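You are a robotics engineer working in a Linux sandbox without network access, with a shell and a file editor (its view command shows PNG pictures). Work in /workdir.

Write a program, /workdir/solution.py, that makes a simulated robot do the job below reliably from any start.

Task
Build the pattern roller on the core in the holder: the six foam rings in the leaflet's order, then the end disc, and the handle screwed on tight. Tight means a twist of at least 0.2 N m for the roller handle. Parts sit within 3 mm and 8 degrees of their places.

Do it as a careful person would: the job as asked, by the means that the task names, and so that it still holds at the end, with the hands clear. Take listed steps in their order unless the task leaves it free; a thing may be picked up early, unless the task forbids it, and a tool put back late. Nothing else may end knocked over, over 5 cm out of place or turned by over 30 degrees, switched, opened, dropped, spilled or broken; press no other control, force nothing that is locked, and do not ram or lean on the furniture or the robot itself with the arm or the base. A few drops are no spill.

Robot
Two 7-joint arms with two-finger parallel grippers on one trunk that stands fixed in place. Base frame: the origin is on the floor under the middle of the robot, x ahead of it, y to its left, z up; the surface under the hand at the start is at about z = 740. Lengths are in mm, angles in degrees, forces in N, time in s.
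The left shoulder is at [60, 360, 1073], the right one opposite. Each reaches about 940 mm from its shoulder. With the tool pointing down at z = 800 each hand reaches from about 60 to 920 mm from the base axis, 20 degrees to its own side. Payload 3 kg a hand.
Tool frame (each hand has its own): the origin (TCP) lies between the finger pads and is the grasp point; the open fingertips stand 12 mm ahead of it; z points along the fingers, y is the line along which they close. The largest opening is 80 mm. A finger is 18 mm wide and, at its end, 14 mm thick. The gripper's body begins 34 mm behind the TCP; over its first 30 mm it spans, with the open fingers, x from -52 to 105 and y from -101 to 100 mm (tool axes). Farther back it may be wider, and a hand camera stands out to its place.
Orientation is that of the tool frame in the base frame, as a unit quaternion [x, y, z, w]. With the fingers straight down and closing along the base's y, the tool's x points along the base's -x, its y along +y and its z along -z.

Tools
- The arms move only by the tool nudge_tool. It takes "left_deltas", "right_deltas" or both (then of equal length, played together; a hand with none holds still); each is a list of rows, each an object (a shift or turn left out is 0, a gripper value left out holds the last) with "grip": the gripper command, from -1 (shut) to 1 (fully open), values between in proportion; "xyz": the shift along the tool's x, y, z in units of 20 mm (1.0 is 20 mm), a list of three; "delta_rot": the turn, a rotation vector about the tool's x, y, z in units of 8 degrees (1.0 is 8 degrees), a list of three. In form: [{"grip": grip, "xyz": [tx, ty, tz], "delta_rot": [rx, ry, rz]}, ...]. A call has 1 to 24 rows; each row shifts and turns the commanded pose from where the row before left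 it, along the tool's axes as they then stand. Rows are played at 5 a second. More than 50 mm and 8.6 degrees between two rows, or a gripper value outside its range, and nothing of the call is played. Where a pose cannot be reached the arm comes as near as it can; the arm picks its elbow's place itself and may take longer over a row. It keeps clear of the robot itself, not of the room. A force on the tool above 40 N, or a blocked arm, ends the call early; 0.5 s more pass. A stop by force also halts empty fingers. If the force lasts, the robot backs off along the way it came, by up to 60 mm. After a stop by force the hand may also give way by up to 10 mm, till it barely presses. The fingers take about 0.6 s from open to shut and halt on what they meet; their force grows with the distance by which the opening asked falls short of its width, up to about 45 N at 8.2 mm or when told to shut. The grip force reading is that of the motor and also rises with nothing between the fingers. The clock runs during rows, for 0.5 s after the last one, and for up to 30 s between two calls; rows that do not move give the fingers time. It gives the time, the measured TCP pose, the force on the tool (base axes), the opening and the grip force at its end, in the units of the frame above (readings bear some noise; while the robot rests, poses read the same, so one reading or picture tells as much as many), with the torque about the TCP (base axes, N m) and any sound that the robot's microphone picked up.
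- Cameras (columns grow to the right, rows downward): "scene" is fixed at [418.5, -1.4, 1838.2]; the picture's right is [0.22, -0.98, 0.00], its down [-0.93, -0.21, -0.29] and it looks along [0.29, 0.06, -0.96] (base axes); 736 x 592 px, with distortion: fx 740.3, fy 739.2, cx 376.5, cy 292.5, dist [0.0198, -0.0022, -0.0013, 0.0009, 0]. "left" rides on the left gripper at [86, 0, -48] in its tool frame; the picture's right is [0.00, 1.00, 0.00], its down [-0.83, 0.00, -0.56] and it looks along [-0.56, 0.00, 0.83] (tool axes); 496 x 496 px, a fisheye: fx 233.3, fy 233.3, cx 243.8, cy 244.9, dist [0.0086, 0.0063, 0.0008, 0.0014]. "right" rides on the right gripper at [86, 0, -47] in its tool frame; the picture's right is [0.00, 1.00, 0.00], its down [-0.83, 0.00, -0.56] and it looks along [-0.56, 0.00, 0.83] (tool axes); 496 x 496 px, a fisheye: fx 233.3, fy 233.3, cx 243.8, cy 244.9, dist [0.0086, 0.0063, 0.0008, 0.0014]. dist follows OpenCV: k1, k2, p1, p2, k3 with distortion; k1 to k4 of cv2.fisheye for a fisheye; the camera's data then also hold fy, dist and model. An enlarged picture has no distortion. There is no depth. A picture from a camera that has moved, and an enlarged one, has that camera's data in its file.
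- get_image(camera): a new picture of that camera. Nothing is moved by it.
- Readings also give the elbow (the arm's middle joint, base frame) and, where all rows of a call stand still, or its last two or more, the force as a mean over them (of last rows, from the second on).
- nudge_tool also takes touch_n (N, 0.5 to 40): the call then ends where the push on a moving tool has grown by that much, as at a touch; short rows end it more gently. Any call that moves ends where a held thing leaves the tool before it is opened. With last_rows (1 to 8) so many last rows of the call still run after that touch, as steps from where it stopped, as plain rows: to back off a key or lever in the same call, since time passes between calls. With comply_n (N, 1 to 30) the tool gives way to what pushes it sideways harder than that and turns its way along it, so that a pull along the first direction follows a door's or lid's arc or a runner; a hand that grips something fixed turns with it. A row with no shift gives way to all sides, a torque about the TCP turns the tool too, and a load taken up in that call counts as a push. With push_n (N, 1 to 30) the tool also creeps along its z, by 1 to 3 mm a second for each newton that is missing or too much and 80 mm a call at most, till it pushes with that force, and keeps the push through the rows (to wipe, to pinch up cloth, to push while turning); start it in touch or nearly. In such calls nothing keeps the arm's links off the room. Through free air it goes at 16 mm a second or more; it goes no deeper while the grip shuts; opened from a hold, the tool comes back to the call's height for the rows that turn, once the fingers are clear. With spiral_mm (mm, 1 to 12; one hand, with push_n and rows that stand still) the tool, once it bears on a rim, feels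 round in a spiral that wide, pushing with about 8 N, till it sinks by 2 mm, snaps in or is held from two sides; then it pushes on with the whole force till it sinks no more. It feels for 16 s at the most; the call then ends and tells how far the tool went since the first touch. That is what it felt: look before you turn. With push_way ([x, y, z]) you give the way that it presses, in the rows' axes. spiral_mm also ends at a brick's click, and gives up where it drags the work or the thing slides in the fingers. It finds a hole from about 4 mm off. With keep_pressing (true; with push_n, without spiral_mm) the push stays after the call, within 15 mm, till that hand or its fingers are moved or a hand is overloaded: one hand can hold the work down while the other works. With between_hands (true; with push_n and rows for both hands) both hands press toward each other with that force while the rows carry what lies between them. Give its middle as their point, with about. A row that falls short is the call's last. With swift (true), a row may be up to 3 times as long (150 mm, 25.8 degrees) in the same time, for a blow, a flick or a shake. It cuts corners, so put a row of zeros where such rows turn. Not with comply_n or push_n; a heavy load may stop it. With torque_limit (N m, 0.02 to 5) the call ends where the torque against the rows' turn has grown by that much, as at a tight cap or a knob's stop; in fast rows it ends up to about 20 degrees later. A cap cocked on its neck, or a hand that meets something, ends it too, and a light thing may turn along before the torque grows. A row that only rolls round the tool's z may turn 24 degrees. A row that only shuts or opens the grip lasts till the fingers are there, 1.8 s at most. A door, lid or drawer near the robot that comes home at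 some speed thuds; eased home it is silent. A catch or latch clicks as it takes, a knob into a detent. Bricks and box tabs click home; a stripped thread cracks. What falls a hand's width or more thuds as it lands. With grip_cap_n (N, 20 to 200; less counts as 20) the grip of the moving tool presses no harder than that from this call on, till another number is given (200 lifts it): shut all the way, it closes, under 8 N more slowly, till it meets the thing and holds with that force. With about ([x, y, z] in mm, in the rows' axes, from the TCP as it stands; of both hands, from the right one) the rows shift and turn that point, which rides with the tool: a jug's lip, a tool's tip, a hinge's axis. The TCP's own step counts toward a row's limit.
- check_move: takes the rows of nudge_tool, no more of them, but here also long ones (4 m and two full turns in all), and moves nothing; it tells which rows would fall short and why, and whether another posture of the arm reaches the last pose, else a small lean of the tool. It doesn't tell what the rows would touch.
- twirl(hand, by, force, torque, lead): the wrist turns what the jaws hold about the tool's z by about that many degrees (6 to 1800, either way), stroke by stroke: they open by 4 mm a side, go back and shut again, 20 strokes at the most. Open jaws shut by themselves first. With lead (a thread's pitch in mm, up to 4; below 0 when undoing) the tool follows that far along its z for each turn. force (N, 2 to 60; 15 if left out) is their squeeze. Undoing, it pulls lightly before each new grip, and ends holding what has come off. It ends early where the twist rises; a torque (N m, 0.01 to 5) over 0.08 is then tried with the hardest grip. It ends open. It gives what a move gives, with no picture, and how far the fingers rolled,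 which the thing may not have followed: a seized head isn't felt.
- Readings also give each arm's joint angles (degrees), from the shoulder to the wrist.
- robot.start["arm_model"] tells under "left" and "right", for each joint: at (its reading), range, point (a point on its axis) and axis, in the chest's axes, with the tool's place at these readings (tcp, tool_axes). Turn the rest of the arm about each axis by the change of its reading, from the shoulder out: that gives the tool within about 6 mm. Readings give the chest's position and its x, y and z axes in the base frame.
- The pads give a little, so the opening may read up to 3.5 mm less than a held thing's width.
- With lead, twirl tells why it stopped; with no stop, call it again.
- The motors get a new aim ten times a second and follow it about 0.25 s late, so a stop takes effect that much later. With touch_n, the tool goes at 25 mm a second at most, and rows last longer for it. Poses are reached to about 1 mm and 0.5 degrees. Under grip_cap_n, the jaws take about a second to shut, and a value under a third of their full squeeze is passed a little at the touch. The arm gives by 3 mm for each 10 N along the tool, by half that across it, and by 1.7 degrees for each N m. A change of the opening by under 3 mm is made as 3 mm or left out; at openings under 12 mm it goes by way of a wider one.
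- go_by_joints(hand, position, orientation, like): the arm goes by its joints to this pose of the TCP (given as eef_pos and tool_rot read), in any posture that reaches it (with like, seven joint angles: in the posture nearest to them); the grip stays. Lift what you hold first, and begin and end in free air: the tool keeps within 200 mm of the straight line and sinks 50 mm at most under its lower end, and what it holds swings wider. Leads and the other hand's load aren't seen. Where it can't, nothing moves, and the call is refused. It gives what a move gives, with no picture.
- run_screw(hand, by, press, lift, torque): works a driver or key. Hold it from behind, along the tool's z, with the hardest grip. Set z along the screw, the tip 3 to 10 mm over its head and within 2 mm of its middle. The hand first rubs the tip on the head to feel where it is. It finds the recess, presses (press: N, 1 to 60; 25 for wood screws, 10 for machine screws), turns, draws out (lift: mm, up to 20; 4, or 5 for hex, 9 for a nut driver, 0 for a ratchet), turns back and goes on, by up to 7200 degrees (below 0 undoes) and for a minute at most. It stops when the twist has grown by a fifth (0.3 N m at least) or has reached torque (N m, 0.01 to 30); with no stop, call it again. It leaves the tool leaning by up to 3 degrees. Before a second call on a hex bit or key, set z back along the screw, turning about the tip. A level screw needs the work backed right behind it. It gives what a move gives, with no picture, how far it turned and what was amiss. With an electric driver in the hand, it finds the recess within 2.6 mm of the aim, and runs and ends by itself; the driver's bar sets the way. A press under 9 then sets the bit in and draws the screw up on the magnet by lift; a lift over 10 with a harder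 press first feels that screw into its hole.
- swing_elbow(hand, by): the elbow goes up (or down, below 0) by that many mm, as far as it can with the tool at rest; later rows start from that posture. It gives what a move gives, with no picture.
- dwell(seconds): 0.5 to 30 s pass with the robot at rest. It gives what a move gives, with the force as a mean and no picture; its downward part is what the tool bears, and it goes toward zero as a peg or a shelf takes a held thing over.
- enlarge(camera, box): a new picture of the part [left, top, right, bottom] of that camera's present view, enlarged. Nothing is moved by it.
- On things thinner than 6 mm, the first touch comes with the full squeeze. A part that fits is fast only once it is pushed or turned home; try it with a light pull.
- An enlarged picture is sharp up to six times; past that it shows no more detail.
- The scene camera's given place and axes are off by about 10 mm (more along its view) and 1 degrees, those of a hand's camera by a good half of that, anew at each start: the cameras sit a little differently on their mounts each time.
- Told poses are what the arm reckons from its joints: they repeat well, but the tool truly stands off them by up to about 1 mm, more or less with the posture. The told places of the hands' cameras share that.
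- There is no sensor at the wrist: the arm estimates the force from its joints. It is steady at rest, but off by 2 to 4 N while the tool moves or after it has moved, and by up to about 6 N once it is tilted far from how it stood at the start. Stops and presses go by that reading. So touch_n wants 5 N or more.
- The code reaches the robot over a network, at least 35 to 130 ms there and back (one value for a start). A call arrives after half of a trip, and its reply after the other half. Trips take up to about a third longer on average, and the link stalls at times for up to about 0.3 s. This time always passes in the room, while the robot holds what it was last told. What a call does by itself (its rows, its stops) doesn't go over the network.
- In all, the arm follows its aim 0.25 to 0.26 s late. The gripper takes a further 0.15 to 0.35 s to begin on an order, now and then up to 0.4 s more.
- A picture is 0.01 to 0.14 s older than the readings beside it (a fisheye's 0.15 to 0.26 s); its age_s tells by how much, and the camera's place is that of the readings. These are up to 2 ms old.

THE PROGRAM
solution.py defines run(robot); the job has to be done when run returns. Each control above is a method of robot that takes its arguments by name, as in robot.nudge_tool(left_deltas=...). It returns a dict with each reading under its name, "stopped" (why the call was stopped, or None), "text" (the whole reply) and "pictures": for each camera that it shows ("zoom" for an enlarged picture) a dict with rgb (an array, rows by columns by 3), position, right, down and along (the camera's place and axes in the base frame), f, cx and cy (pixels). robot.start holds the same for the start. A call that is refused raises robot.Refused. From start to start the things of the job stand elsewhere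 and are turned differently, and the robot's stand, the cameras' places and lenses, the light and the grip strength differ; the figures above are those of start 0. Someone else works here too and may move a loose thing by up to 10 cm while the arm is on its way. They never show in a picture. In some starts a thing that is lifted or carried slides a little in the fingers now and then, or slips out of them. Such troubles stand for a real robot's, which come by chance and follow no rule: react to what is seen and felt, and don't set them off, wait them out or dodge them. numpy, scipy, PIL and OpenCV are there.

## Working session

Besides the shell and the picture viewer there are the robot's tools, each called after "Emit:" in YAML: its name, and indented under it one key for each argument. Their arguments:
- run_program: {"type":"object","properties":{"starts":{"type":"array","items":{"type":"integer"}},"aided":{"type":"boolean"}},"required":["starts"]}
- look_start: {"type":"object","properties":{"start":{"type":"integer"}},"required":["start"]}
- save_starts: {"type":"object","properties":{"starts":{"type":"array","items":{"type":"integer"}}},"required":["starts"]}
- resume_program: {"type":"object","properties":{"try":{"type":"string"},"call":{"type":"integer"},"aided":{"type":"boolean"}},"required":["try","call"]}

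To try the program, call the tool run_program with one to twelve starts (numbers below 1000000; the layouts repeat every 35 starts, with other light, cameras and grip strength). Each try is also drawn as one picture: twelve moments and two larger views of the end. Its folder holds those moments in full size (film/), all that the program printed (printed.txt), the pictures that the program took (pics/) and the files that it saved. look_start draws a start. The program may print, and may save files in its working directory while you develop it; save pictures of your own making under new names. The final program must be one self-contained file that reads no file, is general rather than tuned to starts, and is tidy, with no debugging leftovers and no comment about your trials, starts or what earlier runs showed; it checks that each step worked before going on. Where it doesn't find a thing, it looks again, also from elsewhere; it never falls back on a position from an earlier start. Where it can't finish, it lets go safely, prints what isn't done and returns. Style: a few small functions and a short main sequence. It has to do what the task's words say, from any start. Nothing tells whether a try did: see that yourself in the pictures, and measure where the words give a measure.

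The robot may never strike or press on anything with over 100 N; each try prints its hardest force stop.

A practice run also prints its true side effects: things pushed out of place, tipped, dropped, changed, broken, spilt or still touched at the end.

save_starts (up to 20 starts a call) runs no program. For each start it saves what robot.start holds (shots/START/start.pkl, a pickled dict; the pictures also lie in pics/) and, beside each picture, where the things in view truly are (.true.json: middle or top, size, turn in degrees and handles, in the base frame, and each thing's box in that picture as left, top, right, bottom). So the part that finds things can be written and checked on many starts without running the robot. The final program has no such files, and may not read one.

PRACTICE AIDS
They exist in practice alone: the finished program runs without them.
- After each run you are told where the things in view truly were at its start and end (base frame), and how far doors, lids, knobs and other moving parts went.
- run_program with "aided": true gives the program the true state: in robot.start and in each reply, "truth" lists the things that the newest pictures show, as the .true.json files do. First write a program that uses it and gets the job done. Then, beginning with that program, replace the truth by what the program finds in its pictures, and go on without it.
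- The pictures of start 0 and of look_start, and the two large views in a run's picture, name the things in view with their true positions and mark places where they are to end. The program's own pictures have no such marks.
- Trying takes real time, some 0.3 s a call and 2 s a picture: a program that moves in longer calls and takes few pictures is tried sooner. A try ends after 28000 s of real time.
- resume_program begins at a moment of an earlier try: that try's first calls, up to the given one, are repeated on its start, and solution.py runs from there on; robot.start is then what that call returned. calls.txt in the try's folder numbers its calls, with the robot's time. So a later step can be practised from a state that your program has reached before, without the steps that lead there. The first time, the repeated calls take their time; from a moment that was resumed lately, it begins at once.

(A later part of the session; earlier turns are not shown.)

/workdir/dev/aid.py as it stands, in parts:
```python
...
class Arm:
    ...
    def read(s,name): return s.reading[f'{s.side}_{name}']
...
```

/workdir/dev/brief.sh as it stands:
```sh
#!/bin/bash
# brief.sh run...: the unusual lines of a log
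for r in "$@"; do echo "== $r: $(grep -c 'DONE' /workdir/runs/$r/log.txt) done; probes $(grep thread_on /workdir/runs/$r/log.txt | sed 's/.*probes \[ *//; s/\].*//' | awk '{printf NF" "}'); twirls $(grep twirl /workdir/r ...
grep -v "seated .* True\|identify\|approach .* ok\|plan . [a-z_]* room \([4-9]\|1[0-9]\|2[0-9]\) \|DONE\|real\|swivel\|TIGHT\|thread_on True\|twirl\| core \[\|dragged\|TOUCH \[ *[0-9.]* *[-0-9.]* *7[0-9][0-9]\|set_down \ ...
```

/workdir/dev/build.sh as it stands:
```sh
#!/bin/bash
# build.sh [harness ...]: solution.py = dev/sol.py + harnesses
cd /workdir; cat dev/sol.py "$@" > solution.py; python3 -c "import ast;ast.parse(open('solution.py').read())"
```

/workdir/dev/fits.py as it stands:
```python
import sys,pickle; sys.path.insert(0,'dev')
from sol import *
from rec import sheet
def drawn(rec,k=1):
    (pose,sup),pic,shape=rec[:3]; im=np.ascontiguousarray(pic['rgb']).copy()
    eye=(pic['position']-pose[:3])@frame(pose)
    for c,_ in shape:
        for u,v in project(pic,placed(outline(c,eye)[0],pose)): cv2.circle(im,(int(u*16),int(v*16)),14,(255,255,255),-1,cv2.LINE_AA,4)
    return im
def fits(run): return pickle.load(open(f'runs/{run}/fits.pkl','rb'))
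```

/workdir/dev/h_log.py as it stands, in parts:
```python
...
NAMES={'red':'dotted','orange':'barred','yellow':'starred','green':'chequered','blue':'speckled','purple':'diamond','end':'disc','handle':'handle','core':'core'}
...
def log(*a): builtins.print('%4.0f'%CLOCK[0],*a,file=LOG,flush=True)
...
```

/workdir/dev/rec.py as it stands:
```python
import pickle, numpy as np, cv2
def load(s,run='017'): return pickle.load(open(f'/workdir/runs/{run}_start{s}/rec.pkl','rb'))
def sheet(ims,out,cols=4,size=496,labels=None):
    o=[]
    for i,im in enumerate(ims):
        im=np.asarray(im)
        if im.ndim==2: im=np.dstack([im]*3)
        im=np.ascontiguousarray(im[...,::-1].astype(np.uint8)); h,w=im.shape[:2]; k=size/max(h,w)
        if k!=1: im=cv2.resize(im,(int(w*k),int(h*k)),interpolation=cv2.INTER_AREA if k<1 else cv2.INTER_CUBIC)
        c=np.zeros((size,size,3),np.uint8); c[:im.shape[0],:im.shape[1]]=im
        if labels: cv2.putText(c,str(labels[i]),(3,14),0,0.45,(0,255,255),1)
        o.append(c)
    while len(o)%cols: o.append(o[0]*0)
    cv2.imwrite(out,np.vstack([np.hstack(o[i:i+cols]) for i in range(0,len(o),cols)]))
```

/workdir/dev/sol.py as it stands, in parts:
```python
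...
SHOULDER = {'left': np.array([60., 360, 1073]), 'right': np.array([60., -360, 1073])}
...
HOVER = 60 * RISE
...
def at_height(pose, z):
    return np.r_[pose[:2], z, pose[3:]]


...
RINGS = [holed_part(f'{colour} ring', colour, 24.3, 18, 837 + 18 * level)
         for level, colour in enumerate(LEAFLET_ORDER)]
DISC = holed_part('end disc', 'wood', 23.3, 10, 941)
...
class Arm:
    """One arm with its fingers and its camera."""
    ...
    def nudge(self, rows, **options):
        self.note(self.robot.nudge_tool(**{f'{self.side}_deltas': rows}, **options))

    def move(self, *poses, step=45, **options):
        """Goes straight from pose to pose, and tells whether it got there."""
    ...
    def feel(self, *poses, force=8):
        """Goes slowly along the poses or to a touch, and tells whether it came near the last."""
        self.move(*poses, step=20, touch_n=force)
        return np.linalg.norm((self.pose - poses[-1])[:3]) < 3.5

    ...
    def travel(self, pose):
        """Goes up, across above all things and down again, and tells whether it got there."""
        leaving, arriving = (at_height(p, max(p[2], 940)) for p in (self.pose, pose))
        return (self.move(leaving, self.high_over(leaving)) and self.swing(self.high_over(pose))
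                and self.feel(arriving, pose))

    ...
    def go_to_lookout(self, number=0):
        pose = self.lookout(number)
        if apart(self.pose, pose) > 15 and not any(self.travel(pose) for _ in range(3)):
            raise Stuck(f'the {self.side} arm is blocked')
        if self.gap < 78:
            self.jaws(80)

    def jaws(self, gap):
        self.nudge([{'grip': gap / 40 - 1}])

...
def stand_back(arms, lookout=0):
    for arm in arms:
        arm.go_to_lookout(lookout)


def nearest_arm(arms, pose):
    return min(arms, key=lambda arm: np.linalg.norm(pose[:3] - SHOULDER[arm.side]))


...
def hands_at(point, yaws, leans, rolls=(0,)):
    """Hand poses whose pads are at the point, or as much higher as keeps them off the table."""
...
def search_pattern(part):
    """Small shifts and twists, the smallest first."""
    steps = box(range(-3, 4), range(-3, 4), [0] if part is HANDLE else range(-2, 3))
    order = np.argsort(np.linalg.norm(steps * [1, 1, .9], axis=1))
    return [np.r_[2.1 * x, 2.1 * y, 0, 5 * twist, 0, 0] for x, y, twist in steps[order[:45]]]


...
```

Emit:
run_program:
  starts: [11,29,32,9,17,18,4,21,34,60]
  aided: true

```text
start 11: the program ran to its end; ended at 993 s after 491 calls; force stops 0; side effects: none; picture: runs/035_start11/film.png
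truly, at the start (base frame, mm): dotted foam ring middle [522.0, -283.0, 749.0], turned 14.0 degrees; barred foam ring middle [814.0, -17.0, 749.0], turned -63.0 degrees; starred foam ring middle [678.0, -253.0, 749.0], turned -73.0 degrees; chequered foam ring middle [575.0, 138.0, 749.0], turned -13.0 degrees; speckled foam ring middle [719.0, 248.0, 749.0], turned 108.0 degrees; diamond foam ring middle [765.0, -179.0, 749.0], turned 99.0 degrees; end disc middle [619.0, -30.0, 745.0], turned 126.0 degrees; roller handle middle [521.0, -16.0, 753.0], turned 3.0 degrees; roller core middle [710.0, -50.0, 852.0], turned -90.0 degrees; pattern roller leaflet middle [913.0, 329.0, 873.0], turned -103.0 degrees
truly, at the end (base frame, mm): dotted foam ring middle [710.0, -50.0, 837.0], turned -1.0 degrees; barred foam ring middle [710.0, -50.0, 855.0], turned -91.0 degrees; starred foam ring middle [710.0, -50.0, 873.0], turned -91.0 degrees; chequered foam ring middle [710.0, -50.0, 891.0], turned -1.0 degrees; speckled foam ring middle [710.0, -50.0, 909.0], turned 89.0 degrees; diamond foam ring middle [710.0, -50.0, 927.0], turned 89.0 degrees; end disc middle [710.0, -50.0, 941.0], turned 89.0 degrees; roller handle middle [710.0, -50.0, 981.0], turned -25.0 degrees

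start 29: the program ran to its end; ended at 834 s after 399 calls; force stops 0; side effects: none; picture: runs/035_start29/film.png
truly, at the start (base frame, mm): dotted foam ring middle [742.0, -41.0, 749.0], turned 121.0 degrees; barred foam ring middle [862.0, 311.0, 749.0], turned -15.0 degrees; starred foam ring middle [789.0, -172.0, 749.0], turned 177.0 degrees; chequered foam ring middle [684.0, 82.0, 749.0], turned -76.0 degrees; speckled foam ring middle [736.0, 336.0, 749.0], turned 145.0 degrees; diamond foam ring middle [840.0, 13.0, 749.0], turned 1.0 degrees; end disc middle [530.0, -80.0, 745.0], turned 133.0 degrees; roller handle middle [837.0, 211.0, 753.0], turned 11.0 degrees; roller core middle [760.0, 50.0, 852.0], turned -90.0 degrees
truly, at the end (base frame, mm): dotted foam ring middle [760.0, 49.0, 837.0], turned 90.0 degrees; barred foam ring middle [760.0, 49.0, 855.0], turned 0.0 degrees; starred foam ring middle [760.0, 49.0, 873.0], turned 0.0 degrees; chequered foam ring middle [760.0, 49.0, 891.0], turned -90.0 degrees; speckled foam ring middle [760.0, 49.0, 909.0], turned 90.0 degrees; diamond foam ring middle [760.0, 49.0, 927.0], turned -90.0 degrees; end disc middle [760.0, 49.0, 941.0], turned 90.0 degrees; roller handle middle [760.0, 50.0, 981.0], turned -35.0 degrees

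start 32: the program ran to its end; ended at 854 s after 412 calls; force stops 0; side effects: none; picture: runs/035_start32/film.png
truly, at the start (base frame, mm): dotted foam ring middle [516.0, -92.0, 749.0], turned 97.0 degrees; barred foam ring middle [714.0, 188.0, 749.0], turned 63.0 degrees; starred foam ring middle [847.0, 205.0, 749.0], turned -7.0 degrees; chequered foam ring middle [648.0, 447.0, 749.0], turned -69.0 degrees; speckled foam ring middle [806.0, 316.0, 749.0], turned -39.0 degrees; diamond foam ring middle [799.0, 29.0, 749.0], turned -136.0 degrees; end disc middle [609.0, -219.0, 745.0], turned 131.0 degrees; roller handle middle [552.0, 106.0, 753.0], turned -26.0 degrees; roller core middle [710.0, 100.0, 852.0], turned -90.0 degrees
truly, at the end (base frame, mm): dotted foam ring middle [710.0, 100.0, 837.0], turned 87.0 degrees; barred foam ring middle [710.0, 100.0, 855.0], turned 177.0 degrees; starred foam ring middle [710.0, 100.0, 873.0], turned -3.0 degrees; chequered foam ring middle [710.0, 100.0, 891.0], turned -93.0 degrees; speckled foam ring middle [710.0, 100.0, 909.0], turned -93.0 degrees; diamond foam ring middle [710.0, 100.0, 927.0], turned 176.0 degrees; end disc middle [710.0, 100.0, 941.0], turned -4.0 degrees; roller handle middle [710.0, 100.0, 981.0], turned -25.0 degrees

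start 9: the program ran to its end; ended at 693 s after 336 calls; force stops 0; side effects: none; picture: runs/035_start9/film.png
truly, at the start (base frame, mm): dotted foam ring middle [741.0, 91.0, 749.0], turned -102.0 degrees; barred foam ring middle [614.0, -126.0, 749.0], turned -130.0 degrees; starred foam ring middle [648.0, -210.0, 749.0], turned -173.0 degrees; chequered foam ring middle [796.0, -102.0, 749.0], turned -112.0 degrees; speckled foam ring middle [649.0, 106.0, 749.0], turned -161.0 degrees; diamond foam ring middle [921.0, -234.0, 749.0], turned -112.0 degrees; end disc middle [615.0, -311.0, 745.0], turned 81.0 degrees; roller handle middle [755.0, 221.0, 753.0], turned -165.0 degrees; roller core middle [710.0, 0.0, 852.0], turned -90.0 degrees
truly, at the end (base frame, mm): dotted foam ring middle [710.0, 0.0, 837.0], turned -3.0 degrees; barred foam ring middle [710.0, 0.0, 855.0], turned -93.0 degrees; starred foam ring middle [710.0, 0.0, 873.0], turned 177.0 degrees; chequered foam ring middle [710.0, 0.0, 891.0], turned -93.0 degrees; speckled foam ring middle [710.0, 0.0, 909.0], turned 177.0 degrees; diamond foam ring middle [710.0, 0.0, 927.0], turned -4.0 degrees; end disc middle [710.0, 0.0, 941.0], turned 176.0 degrees; roller handle middle [710.0, 0.0, 981.0], turned -29.0 degrees

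start 17: the program ran to its end; ended at 1195 s after 610 calls; force stops 0; side effects: none; picture: runs/035_start17/film.png
truly, at the start (base frame, mm): dotted foam ring middle [634.0, 142.0, 749.0], turned -78.0 degrees; barred foam ring middle [578.0, -101.0, 749.0], turned -157.0 degrees; starred foam ring middle [754.0, -95.0, 749.0], turned -44.0 degrees; chequered foam ring middle [720.0, -200.0, 749.0], turned -89.0 degrees; speckled foam ring middle [536.0, 96.0, 749.0], turned 154.0 degrees; diamond foam ring middle [835.0, 127.0, 749.0], turned 70.0 degrees; end disc middle [586.0, 14.0, 745.0], turned 171.0 degrees; roller handle middle [719.0, -346.0, 753.0], turned 57.0 degrees; pattern roller leaflet middle [370.0, -197.0, 873.0], turned 90.0 degrees; roller core middle [690.0, 50.0, 852.0], turned 90.0 degrees
truly, at the end (base frame, mm): dotted foam ring middle [690.0, 50.0, 837.0], turned -91.0 degrees; barred foam ring middle [690.0, 50.0, 855.0], turned -91.0 degrees; starred foam ring middle [690.0, 50.0, 873.0], turned -91.0 degrees; chequered foam ring middle [690.0, 50.0, 891.0], turned -91.0 degrees; speckled foam ring middle [690.0, 50.0, 909.0], turned 179.0 degrees; diamond foam ring middle [690.0, 50.0, 927.0], turned 179.0 degrees; end disc middle [690.0, 50.0, 941.0], turned 178.0 degrees; roller handle middle [690.0, 50.0, 981.0], turned 157.0 degrees; pattern roller leaflet middle [370.0, -197.0, 873.0], turned 90.0 degrees

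start 18: the program ran to its end; ended at 1023 s after 499 calls; force stops 0; side effects: none; picture: runs/035_start18/film.png
truly, at the start (base frame, mm): dotted foam ring middle [849.0, -252.0, 749.0], turned -90.0 degrees; barred foam ring middle [549.0, -71.0, 749.0], turned 56.0 degrees; starred foam ring middle [591.0, 217.0, 749.0], turned -123.0 degrees; chequered foam ring middle [712.0, -66.0, 749.0], turned -2.0 degrees; speckled foam ring middle [602.0, -173.0, 749.0], turned 65.0 degrees; diamond foam ring middle [633.0, 54.0, 749.0], turned -166.0 degrees; end disc middle [796.0, 18.0, 745.0], turned -13.0 degrees; roller handle middle [699.0, -259.0, 753.0], turned 63.0 degrees; pattern roller leaflet middle [397.0, -454.0, 873.0], turned 85.0 degrees; roller core middle [690.0, -150.0, 852.0], turned 90.0 degrees
truly, at the end (base frame, mm): dotted foam ring middle [690.0, -149.0, 837.0], turned -180.0 degrees; barred foam ring middle [690.0, -149.0, 855.0], turned 90.0 degrees; starred foam ring middle [690.0, -149.0, 873.0], turned 0.0 degrees; chequered foam ring middle [690.0, -149.0, 891.0], turned 90.0 degrees; speckled foam ring middle [690.0, -149.0, 909.0], turned 90.0 degrees; diamond foam ring middle [690.0, -149.0, 927.0], turned 180.0 degrees; end disc middle [690.0, -149.0, 941.0], turned -90.0 degrees; roller handle middle [690.0, -149.0, 981.0], turned -19.0 degrees; pattern roller leaflet middle [397.0, -454.0, 873.0], turned 85.0 degrees

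start 4: the program ran to its end; ended at 756 s after 380 calls; force stops 0; side effects: none; picture: runs/035_start4/film.png
truly, at the start (base frame, mm): dotted foam ring middle [552.0, -149.0, 749.0], turned 156.0 degrees; barred foam ring middle [677.0, 257.0, 749.0], turned -172.0 degrees; starred foam ring middle [670.0, -185.0, 749.0], turned -169.0 degrees; chequered foam ring middle [770.0, 243.0, 749.0], turned 14.0 degrees; speckled foam ring middle [655.0, 411.0, 749.0], turned -118.0 degrees; diamond foam ring middle [671.0, -35.0, 749.0], turned -102.0 degrees; end disc middle [836.0, 25.0, 745.0], turned 165.0 degrees; roller handle middle [609.0, 187.0, 753.0], turned 102.0 degrees; roller core middle [660.0, 50.0, 852.0], turned -90.0 degrees
truly, at the end (base frame, mm): dotted foam ring middle [660.0, 50.0, 837.0], turned 177.0 degrees; barred foam ring middle [660.0, 50.0, 855.0], turned 177.0 degrees; starred foam ring middle [660.0, 50.0, 873.0], turned -93.0 degrees; chequered foam ring middle [660.0, 50.0, 891.0], turned -3.0 degrees; speckled foam ring middle [660.0, 50.0, 909.0], turned -93.0 degrees; diamond foam ring middle [660.0, 50.0, 927.0], turned 177.0 degrees; end disc middle [660.0, 50.0, 941.0], turned 87.0 degrees; roller handle middle [660.0, 50.0, 981.0], turned -32.0 degrees

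start 21: the program ran to its end; ended at 1480 s after 733 calls; force stops 0; side effects: pr disc on the floor; picture: runs/035_start21/film.png
truly, at the start (base frame, mm): dotted foam ring middle [664.0, -17.0, 749.0], turned 11.0 degrees; barred foam ring middle [762.0, 324.0, 749.0], turned 65.0 degrees; starred foam ring middle [543.0, 178.0, 749.0], turned -88.0 degrees; chequered foam ring middle [517.0, 383.0, 749.0], turned -176.0 degrees; speckled foam ring middle [739.0, 131.0, 749.0], turned -117.0 degrees; diamond foam ring middle [751.0, 16.0, 749.0], turned -134.0 degrees; end disc middle [791.0, -149.0, 745.0], turned 57.0 degrees; roller handle middle [667.0, 273.0, 753.0], turned 11.0 degrees; roller core middle [660.0, 150.0, 852.0], turned -90.0 degrees
truly, at the end (base frame, mm): dotted foam ring middle [660.0, 150.0, 837.0], turned 178.0 degrees; barred foam ring middle [660.0, 150.0, 855.0], turned 88.0 degrees; starred foam ring middle [660.0, 150.0, 873.0], turned -92.0 degrees; chequered foam ring middle [660.0, 150.0, 891.0], turned 178.0 degrees; speckled foam ring middle [660.0, 150.0, 909.0], turned -92.0 degrees; diamond foam ring middle [660.0, 150.0, 927.0], turned -92.0 degrees; roller handle middle [660.0, 150.0, 981.0], turned -2.0 degrees

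start 34: the program ran to its end; ended at 755 s after 368 calls; force stops 0; side effects: none; picture: runs/035_start34/film.png
truly, at the start (base frame, mm): dotted foam ring middle [837.0, -173.0, 749.0], turned -105.0 degrees; barred foam ring middle [679.0, -43.0, 749.0], turned 105.0 degrees; starred foam ring middle [677.0, 142.0, 749.0], turned 81.0 degrees; chequered foam ring middle [753.0, 329.0, 749.0], turned -43.0 degrees; speckled foam ring middle [792.0, 184.0, 749.0], turned 93.0 degrees; diamond foam ring middle [538.0, 122.0, 749.0], turned 28.0 degrees; end disc middle [484.0, -43.0, 745.0], turned 138.0 degrees; roller handle middle [430.0, 243.0, 753.0], turned -177.0 degrees; roller core middle [660.0, 50.0, 852.0], turned -90.0 degrees
truly, at the end (base frame, mm): dotted foam ring middle [660.0, 50.0, 837.0], turned 177.0 degrees; barred foam ring middle [660.0, 50.0, 855.0], turned -3.0 degrees; starred foam ring middle [660.0, 50.0, 873.0], turned 177.0 degrees; chequered foam ring middle [660.0, 50.0, 891.0], turned -93.0 degrees; speckled foam ring middle [660.0, 50.0, 909.0], turned 87.0 degrees; diamond foam ring middle [660.0, 50.0, 927.0], turned -3.0 degrees; end disc middle [660.0, 50.0, 941.0], turned 87.0 degrees; roller handle middle [660.0, 50.0, 981.0], turned -27.0 degrees

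start 60: the program ran to its end; ended at 947 s after 497 calls; force stops 0; side effects: none; picture: runs/035_start60/film.png
truly, at the start (base frame, mm): dotted foam ring middle [673.0, -96.0, 749.0], turned 163.0 degrees; barred foam ring middle [725.0, 548.0, 749.0], turned -26.0 degrees; starred foam ring middle [545.0, 102.0, 749.0], turned 6.0 degrees; chequered foam ring middle [623.0, 482.0, 749.0], turned 108.0 degrees; speckled foam ring middle [732.0, 328.0, 749.0], turned -173.0 degrees; diamond foam ring middle [895.0, 146.0, 749.0], turned -30.0 degrees; end disc middle [602.0, 194.0, 745.0], turned -30.0 degrees; roller handle middle [509.0, 360.0, 753.0], turned 54.0 degrees; roller core middle [710.0, 150.0, 852.0], turned -90.0 degrees
truly, at the end (base frame, mm): dotted foam ring middle [710.0, 150.0, 837.0], turned -180.0 degrees; barred foam ring middle [710.0, 150.0, 855.0], turned 0.0 degrees; starred foam ring middle [710.0, 150.0, 873.0], turned 0.0 degrees; chequered foam ring middle [710.0, 150.0, 891.0], turned 90.0 degrees; speckled foam ring middle [561.0, 378.0, 749.0], turned 40.0 degrees; diamond foam ring middle [710.0, 150.0, 909.0], turned -180.0 degrees; end disc middle [710.0, 150.0, 923.0], turned 0.0 degrees; roller handle middle [710.0, 150.0, 981.0], turned 0.0 degrees
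```

```bash
cd /workdir; dev/brief.sh 035_start21 035_start60 035_start17 035_start18 035_start11| cut -c1-150
```

```text
== 035_start21: 8 done; probes 39 39 39 1 1 1 1 1 7 1 1 ; twirls 1140 300 44 ; 0 drags; core err [-0.6 0. 0.1]
 80 go_by_joints left {'position': [np.float64(659.4207778005583), np.float64(150.04618612798618), np.float64(1080.0)], 'orientation': [np.float64(0.1
 80 set_down [ 0.2 139.1 327.3 -9.8 -0.2 0.2] gap 10.2
 293 thread_on False red ring r lean 0 true off [-2. -0.3 4. 1.6 10. ] gauge -5.5 probes [13.9 19. 21.8 12.1 12.8 11.6 12.7 16.9 20.3 16.5 21.4 21.7 2
 22.4 26.1 21.3 22.3 26.1 22.7] gap 52.1
 312 set_down [ 0.7 0.6 3. -0. -0.2 0.1] gap 52.1
 528 thread_on False red ring l lean -20 true off [-2.1 -3.9 5.1 4. 9. ] gauge -6.2 probes [21.9 13.1 19.3 16.1 12.5 15.4 22.8 22.4 21.5 12.4 17.5 19.
 21.6 22.2 20.8 22.3 25.1 21.5] gap 52.5
 552 set_down [-0.4 -1.3 2. -0.4 0.1 0.3] gap 52.5
 788 thread_on False red ring r lean 0 true off [-2.1 -1. 4. 0.1 10. ] gauge -3.9 probes [11.3 15.4 21.1 11.4 12. 12.2 12.3 17.1 19. 20.3 20.2 19.9 18
 21.3 21.5 9.8 10.5 18. 19.6] gap 52.8
 808 set_down [-0.6 0.8 2.7 0.2 0.1 -0. ] gap 52.8
1222 nudge_tool right {} -> the held thing left the tool [665.1 134.9 986.4] F [0.1 0.7 0.2] 
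1229 thread_on False end disc r lean -10 true off [-0.4 0.5 -2.5 0.2 0. ] gauge -3.5 probes [20.9] gap 0.0
1229 set_down [-131.2 299.2 213.4 33.1 0.1 -0.4] gap 0.0
== 035_start60: 8 done; probes 1 1 1 1 1 6 1 5 ; twirls 1120 312 2 ; 4 drags; core err [-1.9 0.4 -0. ]
 316 plan l drag room -0 pick [849, 140, 772, 104, 32, 5] put [843, 121, 772, 104, 32, 5]
 337 plan l drag room -1 pick [851, 138, 772, 104, 32, 5] put [846, 119, 772, 104, 32, 5]
 354 plan l drag room -1 pick [847, 119, 773, 116, 48, 10] put [853, 99, 773, 116, 48, 10]
 374 plan l drag room 0 pick [849, 117, 773, 116, 48, 10] put [855, 97, 773, 116, 48, 10]
 392 plan l drag room -9 pick [864, 140, 773, -144, 52, -10] put [807, 84, 773, -144, 52, -10]
 410 plan l drag room -8 pick [865, 140, 773, -144, 52, -10] put [809, 84, 773, -144, 52, -10]
 416 LEANT ['the left wrist leant on something, up to 13 N']
 418 LEANT ['the left wrist leant on something, up to 6 N']
 425 plan l drag room -6 pick [859, 133, 773, -144, 48, -10] put [802, 76, 773, -144, 48, -10]
 444 plan l drag room -6 pick [861, 132, 773, -144, 52, -10] put [804, 75, 773, -144, 52, -10]
 487 REFUSED go_by_joints {'hand': 'left', 'position': [np.float64(708.912418763301), np.float64(152.0908596466342), np.float64(1080.0)], 'orientation
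 571 approach end disc FAILED sup 0.06 err [75.5 23.4 0. 0.6]
== 035_start17: 8 done; probes 1 1 6 4 1 1 45 1 1 ; twirls 1130 370 42 ; 0 drags; core err [-1.1 0.3 0.2]
 78 nudge_tool right {} -> the held thing left the tool [ 635.8 141.2 1080.4] F [ 1.4 -0.9 2.8] 
 78 set_down [ 0.8 -0.1 326.4 0.1 -0.2 0.3] gap 42.3
 164 nudge_tool left {} -> the held thing left the tool [ 577.4 -100.6 1048.6] F [ 0.9 -2.2 -1.1] 
 164 set_down [ -0.3 1.5 294.6 -0. 0.1 -0. ] gap 0.0
 666 thread_on False end disc l lean 0 true off [-1.1 0.7 -1.2 -1.9 0. ] gauge 0.7 probes [5.8 6.6 3.7 6.2 6. 5.8 6. 6.6 6.6 6.4 3.2 3.1 3.1 6.4 6. 6.
 683 set_down [ 1.1 -0.9 5.4 -0.4 0. 0. ] gap 45.3
 824 REFUSED go_by_joints {'hand': 'right', 'position': [np.float64(373.99999999999994), np.float64(105.35449273936194), np.float64(1080.0)], 'orienta
 826 REFUSED go_by_joints {'hand': 'right', 'position': [np.float64(373.99999999999994), np.float64(105.35449273936194), np.float64(1080.0)], 'orienta
 844 set_down [ 237.4 -188.5 -42.7 29.4 -89.9 0. ] gap 28.3
 878 nudge_tool left {} -> the held thing left the tool [610.6 -79.2 897.1] F [ 2.2 -3.2 -0.8] 
 878 set_down [ 177.2 -237.2 99.1 120.5 -90.3 0.2] gap 0.0
 973 REFUSED go_by_joints {'hand': 'right', 'position': [np.float64(600.9050759290978), np.float64(-67.67724636968097), np.float64(1080.0)], 'orientat
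== 035_start18: 8 done; probes 1 1 1 1 1 39 1 1 1 ; twirls 990 492 32 ; 0 drags; core err [ 1.1 0.1 -0.1]
 567 thread_on False purple ring r lean 0 true off [ 0.7 -0.1 -0.1 -7.7 0. ] gauge -0.1 probes [25.1 25.7 4.3 9. 9.9 15.3 17.6 19.7 20.7 21.5 24.9 5.3
 27.3 27.1 26.4 5.6 9.7 11. ] gap 51.8
 585 set_down [-0.8 1.7 6.3 0.3 0.1 0. ] gap 52.0
== 035_start11: 8 done; probes 5 4 4 4 17 17 4 14 ; twirls 980 492 78 ; 0 drags; core err [ 3.6 -4.1 0.1]
 183 set_down [-0.5 -2. 0. -0.1 -0.1 0.1] gap 52.4
```

```bash
cd /workdir; dev/brief.sh 035_start29 035_start32 035_start9 035_start4 035_start34 | cut -c1-150; sed -n '/DONE green/,/DONE purple/p' runs/035_start60/log.txt | head -30| cut -c1-170
```

```text
== 035_start29: 8 done; probes 1 3 1 1 1 1 1 1 ; twirls 1120 370 1 ; 1 drags; core err [ 0.6 0.4 -0.6]
 206 take FAILED [ 0.3 -0.1 0. 0. 0. -0.1] gap 0.0
 446 REFUSED go_by_joints {'hand': 'right', 'position': [np.float64(758.883318171287), np.float64(51.33836589118728), np.float64(1080.0)], 'orientatio
== 035_start32: 8 done; probes 1 1 1 3 1 6 1 1 ; twirls 1130 320 2 ; 0 drags; core err [-0.3 -0.8 -0.4]
 278 nudge_tool left {} -> the held thing left the tool [648.6 447.6 987.2] F [0.2 1.8 0.1] 
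 278 set_down [ -0.9 0.5 231.8 -0.3 -0. -0.3] gap 0.0
 469 nudge_tool right {} -> the held thing left the tool [ 748.1 -1.2 1080.5] F [-1.2 2.8 -2.9] 
 469 set_down [-51.2 -27.9 323.6 0.2 0.1 0.5] gap 42.2
== 035_start9: 8 done; probes 1 1 1 1 1 1 1 1 ; twirls 1130 364 42 ; 0 drags; core err [0.4 1.3 0.6]
 349 REFUSED go_by_joints {'hand': 'right', 'position': [np.float64(711.239933618933), np.float64(0.026959221054838167), np.float64(1080.0)], 'orienta
== 035_start4: 8 done; probes 1 1 1 1 1 1 4 3 ; twirls 1130 364 44 ; 0 drags; core err [ 0.7 0. -0.5]
 410 REFUSED go_by_joints {'hand': 'left', 'position': [np.float64(658.7167973090402), np.float64(49.089576059067575), np.float64(1080.0)], 'orientati
 410 REFUSED go_by_joints {'hand': 'left', 'position': [np.float64(450.0), np.float64(400.0), np.float64(1160.0)], 'orientation': [np.float64(0.336824
 428 set_down [-0.3 0.7 0.2 0.1 0. -0.2] gap 45.9
 467 REFUSED go_by_joints {'hand': 'right', 'position': [np.float64(658.5975500736125), np.float64(50.6542196067005), np.float64(1080.0)], 'orientatio
== 035_start34: 8 done; probes 4 1 1 1 1 1 1 3 ; twirls 1130 322 1 ; 0 drags; core err [ 2. -0.2 -0.6]
 263 DONE green ring true [710.0, 150.0, 891.0]
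 263   identify blue ring l [729.8 328.6   6.3   0. ] sup 0.91 err [-2.2  0.6  0.  -0.7]
 263   identify blue ring r [725.5 326.    6.5   0. ] sup 0.93 err [-6.5 -2.   0.  -0.5]
 263   plan l put_on_core room 22 pick [730, 329, 754, 0, 0, 0] put [708, 150, 932, -6, 0, 0]
 280   plan l put_on_core room 22 pick [731, 328, 754, 0, 0, 0] put [708, 150, 932, -6, 0, 0]
 280   approach blue ring ok sup 0.85 err [-0.8  0.2  0.  -1.4]
 309   thread_on True blue ring l lean 0 true off [-1.7  0.7 -0.4  2.   0. ] gauge -0.4 probes [-5.] gap 52.1
 316   seated blue ring l True true z 909.0
 316 DONE blue ring true [710.0, 150.0, 909.0]
 316   identify purple ring l [891.7 147.  -30.4   0. ] sup 0.94 err [-3.3  1.   0.  -0.4]
 316   identify purple ring r [892.7 149.3  60.7   0. ] sup 0.93 err [-2.3  3.3  0.   0.7]
 316   plan l drag room -0 pick [849, 140, 772, 104, 32, 5] put [843, 121, 772, 104, 32, 5]
 337   plan l drag room -1 pick [851, 138, 772, 104, 32, 5] put [846, 119, 772, 104, 32, 5]
 337   approach purple ring ok sup 0.88 err [-1.1 -0.7  0.  -0.1]
 344     nudge_tool left {'touch_n': 8} -> TOUCH [853.2 138.2 771.5] F [ 0.1  2.  -2.8] 
 346   dragged [ 1.5  0.9 -0.3 -0.3 -0.  -0.1] wanted [ -5.2 -19.3] moved [ -2. -17.   0.]
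 354   identify purple ring l [889.3 130.4 -30.    0. ] sup 0.93 err [-3.7  1.4  0.  -0. ]
 354   identify purple ring r [890.4 132.7 -26.2   0. ] sup 0.94 err [-2.6  3.7  0.   3.8]
 354   plan l drag room -1 pick [847, 119, 773, 116, 48, 10] put [853, 99, 773, 116, 48, 10]
 374   plan l drag room 0 pick [849, 117, 773, 116, 48, 10] put [855, 97, 773, 116, 48, 10]
 374   approach purple ring ok sup 0.78 err [-1.6 -0.8  0.  -1. ]
 381     nudge_tool left {'touch_n': 8} -> TOUCH [851.3 116.8 774. ] F [-1.9  2.6 -2.5] 
 383   dragged [-0.1  0.6 -0.6 -0.1 -0.3 -0.2] wanted [  5.2 -19.3] moved [  7. -19.   0.]
 392   identify purple ring l [895.5 110.6 -29.5   0. ] sup 0.93 err [-3.5  0.6  0.   0.5]
 392   identify purple ring r [897.  113.7  60.2   0. ] sup 0.93 err [-2.   3.7  0.   0.2]
 392   plan l drag room -9 pick [864, 140, 773, -144, 52, -10] put [807, 84, 773, -144, 52, -10]
 410   plan l drag room -8 pick [865, 140, 773, -144, 52, -10] put [809, 84, 773, -144, 52, -10]
 410   approach purple ring ok sup 0.67 err [-1.6  0.8  0.  -1.8]
 416    LEANT ['the left wrist leant on something, up to 13 N']
 416     nudge_tool left {'touch_n': 8} -> TOUCH [868.  133.8 776.4] F [-0.2  2.9 -3.3] 
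```

```bash
cd /workdir; awk '$1>=444 && $1<=640' runs/035_start60/log.txt | grep -v "identify" | sed 's/  */ /g' | cut -c1-260; ls runs/035_start60/film
```

```text
 444 plan l drag room -6 pick [861, 132, 773, -144, 52, -10] put [804, 75, 773, -144, 52, -10]
 444 approach purple ring ok sup 0.68 err [-1.2 1.1 0. 0.6]
 450 nudge_tool left {'touch_n': 8} -> TOUCH [861.9 131.8 770.4] F [ 0.9 2.7 -2.6] 
 454 dragged [ 0.7 0. -2.1 0.9 0.3 1. ] wanted [-56.6 -56.6] moved [-54. -57. 0.]
 462 plan l put_on_core room 19 pick [835, 47, 757, -150, 40, 0] put [709, 152, 935, 62, 40, 0]
 478 plan l put_on_core room 18 pick [836, 44, 757, -150, 40, 0] put [709, 152, 935, 64, 40, 0]
 478 approach purple ring ok sup 0.86 err [-0.2 0.2 0. -1.3]
 487 REFUSED go_by_joints {'hand': 'left', 'position': [np.float64(708.912418763301), np.float64(152.0908596466342), np.float64(1080.0)], 'orientation': [np.float64(-0.5001341898847538), np.float64(0.7955425907315147), np.float64(-0.18203395825689112), np.floa
 527 thread_on True purple ring l lean 40 true off [-1.1 0.9 -0.8 2.8 0. ] gauge 0.4 probes [20.2 20.9 21.5 21.2 20.9 -6.3] gap 52.1
 545 seated purple ring l True true z 909.0
 545 DONE purple ring true [710.0, 150.0, 909.0]
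 554 plan l put_on_core room 21 pick [601, 195, 755, 20, 10, 0] put [708, 150, 951, -40, 10, 0]
 571 approach end disc FAILED sup 0.06 err [75.5 23.4 0. 0.6]
 578 plan l put_on_core room 22 pick [533, 199, 755, -20, 10, 0] put [709, 150, 951, 5, 10, 0]
 594 plan l put_on_core room 22 pick [534, 199, 755, -20, 10, 0] put [709, 150, 951, 5, 10, 0]
 594 approach end disc ok sup 0.99 err [-0. 0.8 0. -0.1]
 619 thread_on True end disc l lean 10 true off [-1. -0. 0.5 -0.1 0. ] gauge -1.3 probes [-7.4] gap 45.9
 627 seated end disc l True true z 923.0
 627 DONE end disc true [710.0, 150.0, 923.0]
 627 plan l move_over room 15 pick [494, 343, 756, 65, 20, 0] put [465, -10, 756, 0, 20, 0]
00_0s.png
01_26s.png
02_75s.png
03_102s.png
04_155s.png
05_196s.png
06_296s.png
07_374s.png
08_522s.png
09_647s.png
10_889s.png
11_947s.png
```

View /workdir/runs/035_start60/film.png

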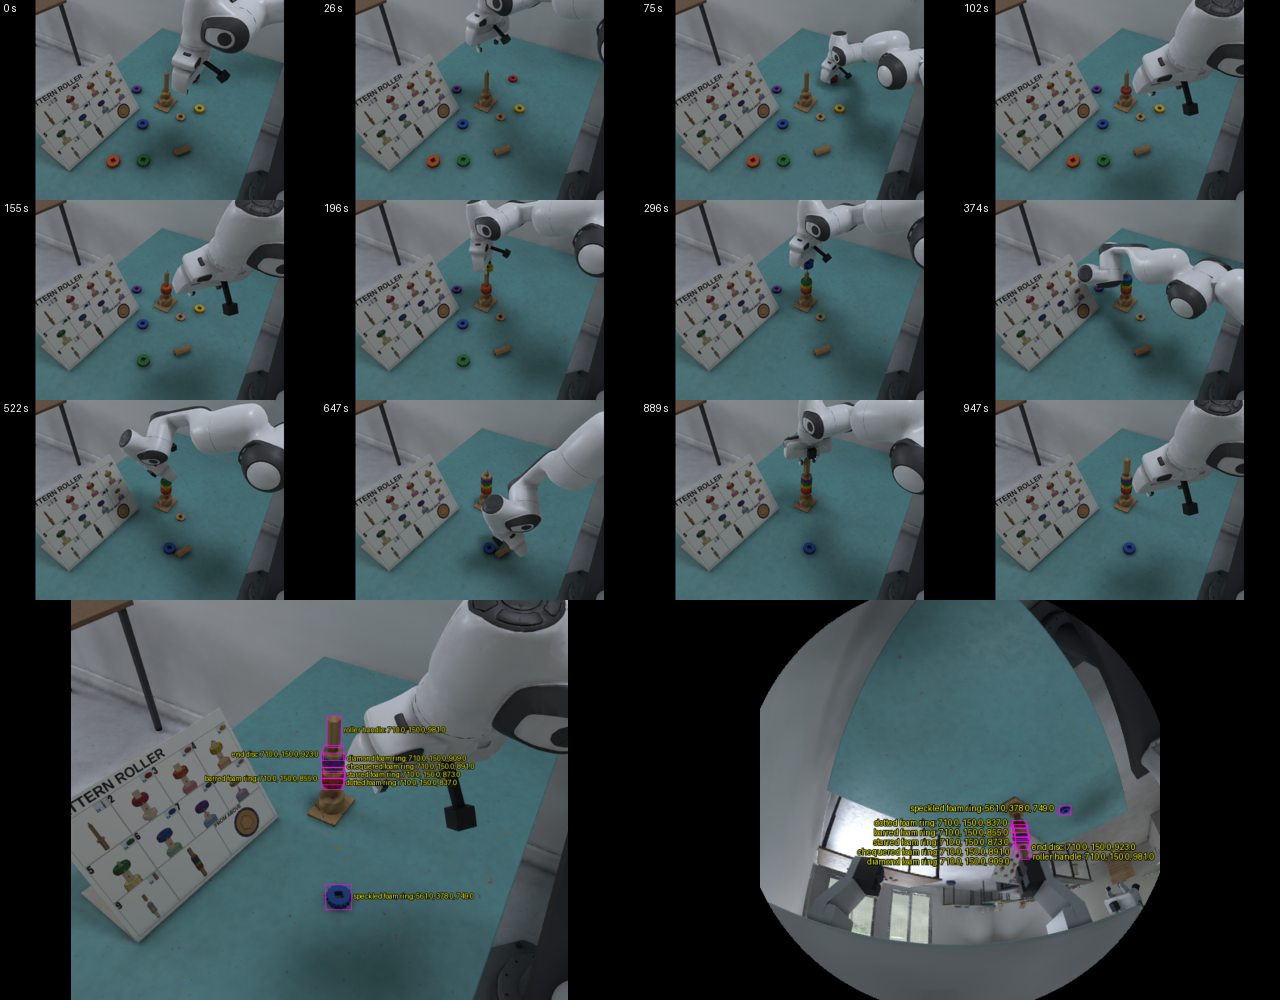

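```bash
cd /workdir
python3 - <<'E'
import sys; sys.path.insert(0,'dev')
from fits import *
import re
np.set_printoptions(suppress=True,precision=1,linewidth=200)
last=None
for f in fits('035_start60'):
    t=[v['centre'] for k,v in f[6].items() if 'speckled' in k]
    if t!=last and f[7]>300: print(f[7],f[5],t)
    last=t
L=open('runs/035_start17/log.txt').read(); m=re.search(r'thread_on False end disc.*?probes \[(.*?)\]',L,re.S); z=np.array(m[1].split(),float)
print(sorted([(float(a),*map(float,o[[0,1,3]].round(1))) for a,o in zip(z,search_pattern(DISC))])[:14])
F=[f for f in fits('035_start11') if f[5]=='measure_core']; print([(f[0][0][[0,1,3]],round(float(f[0][1]),2)) for f in F])
from PIL import Image; Image.fromarray(np.hstack([cv2.resize(drawn(f),(400,400)) for f in F[1::2]])).save('tmp/a.png')
E
awk '$1>=800 && $1<=1000' runs/035_start17/log.txt | grep -v "identify\|approach .* ok" | sed 's/np.float64//g; s/\(\.[0-9]\)[0-9]*/\1/g; s/  */ /g' | cut -c1-330 | head -14
```

```text
316.1 <genexpr> [[710.0, 150.0, 909.0]]
409.7 <genexpr> [[709.0, 151.0, 909.0]]
425.4 <genexpr> [[561.0, 378.0, 749.0]]
[(2.0, 0.0, 4.2, 5.0), (3.0, -2.1, -2.1, 5.0), (3.1, -2.1, 0.0, 5.0), (3.1, 2.1, 0.0, 5.0), (3.2, 0.0, -2.1, 5.0), (3.7, 0.0, 0.0, 5.0), (4.7, 4.2, 0.0, 0.0), (5.0, -2.1, 0.0, 10.0), (5.1, 2.1, 2.1, 0.0), (5.2, -4.2, 0.0, 0.0), (5.2, 0.0, -2.1, 10.0), (5.2, 0.0, 2.1, 10.0), (5.2, 0.0, 4.2, 0.0), (5.2, 2.1, 0.0, 10.0)]
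[(array([710.7, -46.9,   0.3]), 0.82), (array([710.7, -48.3,   0.3]), 0.8), (array([709.5, -51.4,   0. ]), 0.85), (array([704.3, -64.4,   0. ]), 0.28), (array([713.7, -52.4,  -0.1]), 0.82), (array([711.8, -49.8,  -0.1]), 0.82), (array([714.9, -48.5,   0.4]), 0.88), (array([710.6, -49.7,   0.4]), 0.78)]
 815 plan r move_over room 22 pick [610, -83, 756, 120, -20, 0] put [374, 105, 798, 90, 70, 0]
 824 REFUSED go_by_joints {'hand': 'right', 'position': [(373.9), (105.3), (1080.0)], 'orientation': [(-0.5), (0.5), (-0.4), (-0.4)], 'like': [(67.6), (49.8), (0.0), (51.9), (-34.8), (141.3), (-36.5)]} it found no way there; nothing moved
 826 REFUSED go_by_joints {'hand': 'right', 'position': [(373.9), (105.3), (1080.0)], 'orientation': [(-0.5), (0.5), (-0.4), (-0.4)], 'like': [(67.6), (49.8), (0.0), (51.9), (-34.8), (141.3), (-36.5)]} it found no way there; nothing moved
 844 set_down [ 237.4 -188.5 -42.7 29.4 -89.9 0. ] gap 28.3
 853 plan l move_over room 13 pick [612, -82, 756, 121, -20, 0] put [433, 158, 798, 0, 70, 0]
 871 plan l move_over room 13 pick [611, -80, 756, 121, -20, 0] put [433, 158, 798, 0, 70, 0]
 878 nudge_tool left {} -> the held thing left the tool [610.6 -79.2 897.1] F [ 2.2 -3.2 -0.8] 
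 878 set_down [ 177.2 -237.2 99.1 120.5 -90.3 0.2] gap 0.0
 888 plan r move_over room 17 pick [559, -8, 756, -45, 0, 0] put [553, 139, 756, 120, 0, 0]
 906 plan r move_over room 15 pick [561, -9, 756, -45, 0, 0] put [497, 121, 756, -120, 0, 0]
 936 nudge_tool right {'touch_n': 8} -> TOUCH [497.3 120.8 756.2] F [1.6 0.4 1. ] 
 936 set_down [ 0.3 -0.3 0.2 0.2 0. 0. ] gap 28.3
 946 plan r move_over room 20 pick [499, 121, 756, -119, -20, 0] put [601, -68, 798, -30, 70, 0]
 964 plan r move_over room 21 pick [496, 122, 756, -120, -20, 0] put [601, -68, 798, -30, 70, 0]
```

View /workdir/tmp/a.png

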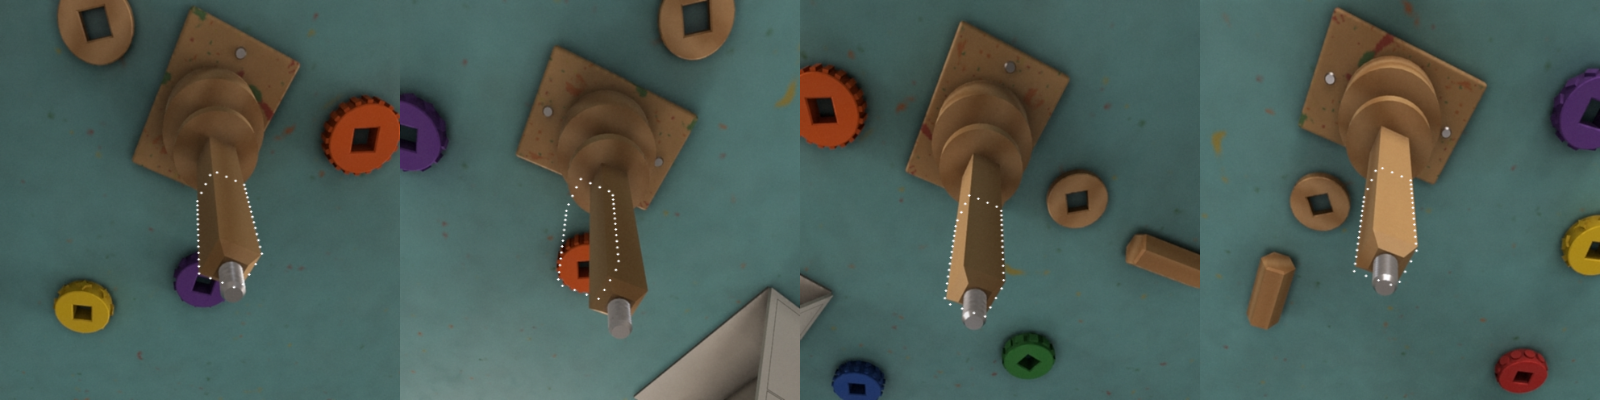

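```bash
cd /workdir; cat > dev/h_drop.py <<'E'

def true_pose(arm,name):
    T=arm.robot.get_image(camera='scene')['truth']+arm.robot.get_image(camera=arm.side)['truth']
    t=[t for t in T if NAMES[name] in t['name']]
    return t and t[0]
def run(robot):
    arms=[Arm(robot,s) for s in SHOULDER]; stand_back(arms); rng=np.random.default_rng(5)
    parts=[*RINGS,DISC,DISC,DISC]; lost=set(); c=np.array(true_pose(arms[0],'core')['centre'])
    for i in range(45):
        part=parts[i%9]; name=part.name.split()[0]
        if name in lost: continue
        t=true_pose(arms[0],name) or true_pose(arms[1],name)
        if not t or t['tilt'] not in (0,180,1,179,2): lost.add(name); continue
        p=np.r_[t['centre'],0,0,0]; arm=nearest_arm(arms,p)
        if np.linalg.norm(p[:2]-c[:2])<100 or p[0]>c[0]+60: continue
        lean=rng.choice([0,0,-10,10,20]); pick=hands_at(p[:3],[0],[lean])[0]
        if not arm.travel(pick+HOVER): continue
        arm.jaws(70); arm.feel(pick); arm.jaws(0)
        over=np.r_[560+rng.uniform(0,60),(1 if arm.side=='left' else -1)*rng.uniform(60,160),rng.uniform(1000,1080),0,lean+rng.uniform(-4,4),rng.uniform(-4,4)]
        arm.move(at_height(pick,1000),over); arm.nudge([{'grip':.5,'xyz':[rng.uniform(-1,1),rng.uniform(-1,1),0]}]*2); arm.robot.dwell(seconds=3); arm.go_to_lookout()
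        t=true_pose(arms[0],name) or true_pose(arms[1],name)
        print(name,t and (int(np.linalg.norm(np.array(t['centre'][:2])-over[:2])),int(t['centre'][2]),int(t['tilt'])),end='; ')
E
dev/build.sh dev/h_log.py dev/h_drop.py
```

```text
(no output)
```

Emit:
run_program:
  starts: [9,26]
  aided: true

```text
start 9: the program crashed; ended at 10 s after 8 calls; force stops 0; side effects: none; picture: runs/036_start9/film.png
truly, at the start (base frame, mm): dotted foam ring middle [741.0, 91.0, 749.0], turned -102.0 degrees; barred foam ring middle [614.0, -126.0, 749.0], turned -130.0 degrees; starred foam ring middle [648.0, -210.0, 749.0], turned -173.0 degrees; chequered foam ring middle [796.0, -102.0, 749.0], turned -112.0 degrees; speckled foam ring middle [649.0, 106.0, 749.0], turned -161.0 degrees; diamond foam ring middle [921.0, -234.0, 749.0], turned -112.0 degrees; end disc middle [615.0, -311.0, 745.0], turned 81.0 degrees; roller handle middle [755.0, 221.0, 753.0], turned -165.0 degrees; roller core middle [710.0, 0.0, 852.0], turned -90.0 degrees
truly, at the end (base frame, mm): dotted foam ring middle [741.0, 91.0, 749.0], turned -102.0 degrees; barred foam ring middle [614.0, -126.0, 749.0], turned -130.0 degrees; starred foam ring middle [648.0, -210.0, 749.0], turned -173.0 degrees; chequered foam ring middle [796.0, -102.0, 749.0], turned -112.0 degrees; speckled foam ring middle [649.0, 106.0, 749.0], turned -161.0 degrees; diamond foam ring middle [921.0, -234.0, 749.0], turned -112.0 degrees; end disc middle [615.0, -311.0, 745.0], turned 81.0 degrees; roller handle middle [755.0, 221.0, 753.0], turned -165.0 degrees
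Traceback (most recent call last):
  File "solution.py", line 923, in run
    parts=[*RINGS,DISC,DISC,DISC]; lost=set(); c=np.array(true_pose(arms[0],'core')['centre'])
                                                          ~~~~~~~~~~~~~~~~~~~~~~~~~^^^^^^^^^^
TypeError: list indices must be integers or slices, not str

start 26: the program crashed; ended at 10 s after 8 calls; force stops 0; side effects: none; picture: runs/036_start26/film.png
truly, at the start (base frame, mm): dotted foam ring middle [702.0, -43.0, 749.0], turned 155.0 degrees; barred foam ring middle [867.0, -19.0, 749.0], turned -73.0 degrees; starred foam ring middle [790.0, 142.0, 749.0], turned 45.0 degrees; chequered foam ring middle [728.0, 268.0, 749.0], turned -148.0 degrees; speckled foam ring middle [577.0, 107.0, 749.0], turned 71.0 degrees; diamond foam ring middle [611.0, -262.0, 749.0], turned 14.0 degrees; end disc middle [672.0, -179.0, 745.0], turned -9.0 degrees; roller handle middle [821.0, -100.0, 753.0], turned 177.0 degrees; roller core middle [710.0, 50.0, 852.0], turned -90.0 degrees
truly, at the end (base frame, mm): dotted foam ring middle [702.0, -43.0, 749.0], turned 155.0 degrees; barred foam ring middle [867.0, -19.0, 749.0], turned -73.0 degrees; starred foam ring middle [790.0, 142.0, 749.0], turned 45.0 degrees; chequered foam ring middle [728.0, 268.0, 749.0], turned -148.0 degrees; speckled foam ring middle [577.0, 107.0, 749.0], turned 71.0 degrees; diamond foam ring middle [611.0, -262.0, 749.0], turned 14.0 degrees; end disc middle [672.0, -179.0, 745.0], turned -9.0 degrees; roller handle middle [821.0, -100.0, 753.0], turned 177.0 degrees
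Traceback (most recent call last):
  File "solution.py", line 923, in run
    parts=[*RINGS,DISC,DISC,DISC]; lost=set(); c=np.array(true_pose(arms[0],'core')['centre'])
                                                          ~~~~~~~~~~~~~~~~~~~~~~~~~^^^^^^^^^^
TypeError: list indices must be integers or slices, not str
```

```bash
cd /workdir; python3 - <<'E'
s=open('dev/h_drop.py').read()
s=s.replace("c=np.array(true_pose(arms[0],'core')['centre'])","c=np.array([710.,0,0])")
s=s.replace("T=arm.robot.get_image(camera='scene')['truth']+arm.robot.get_image(camera=arm.side)['truth']","T=arm.robot.get_image(camera=arm.side)['truth']")
open('dev/h_drop.py','w').write(s)
E
dev/build.sh dev/h_log.py dev/h_drop.py
```

```text
(no output)
```

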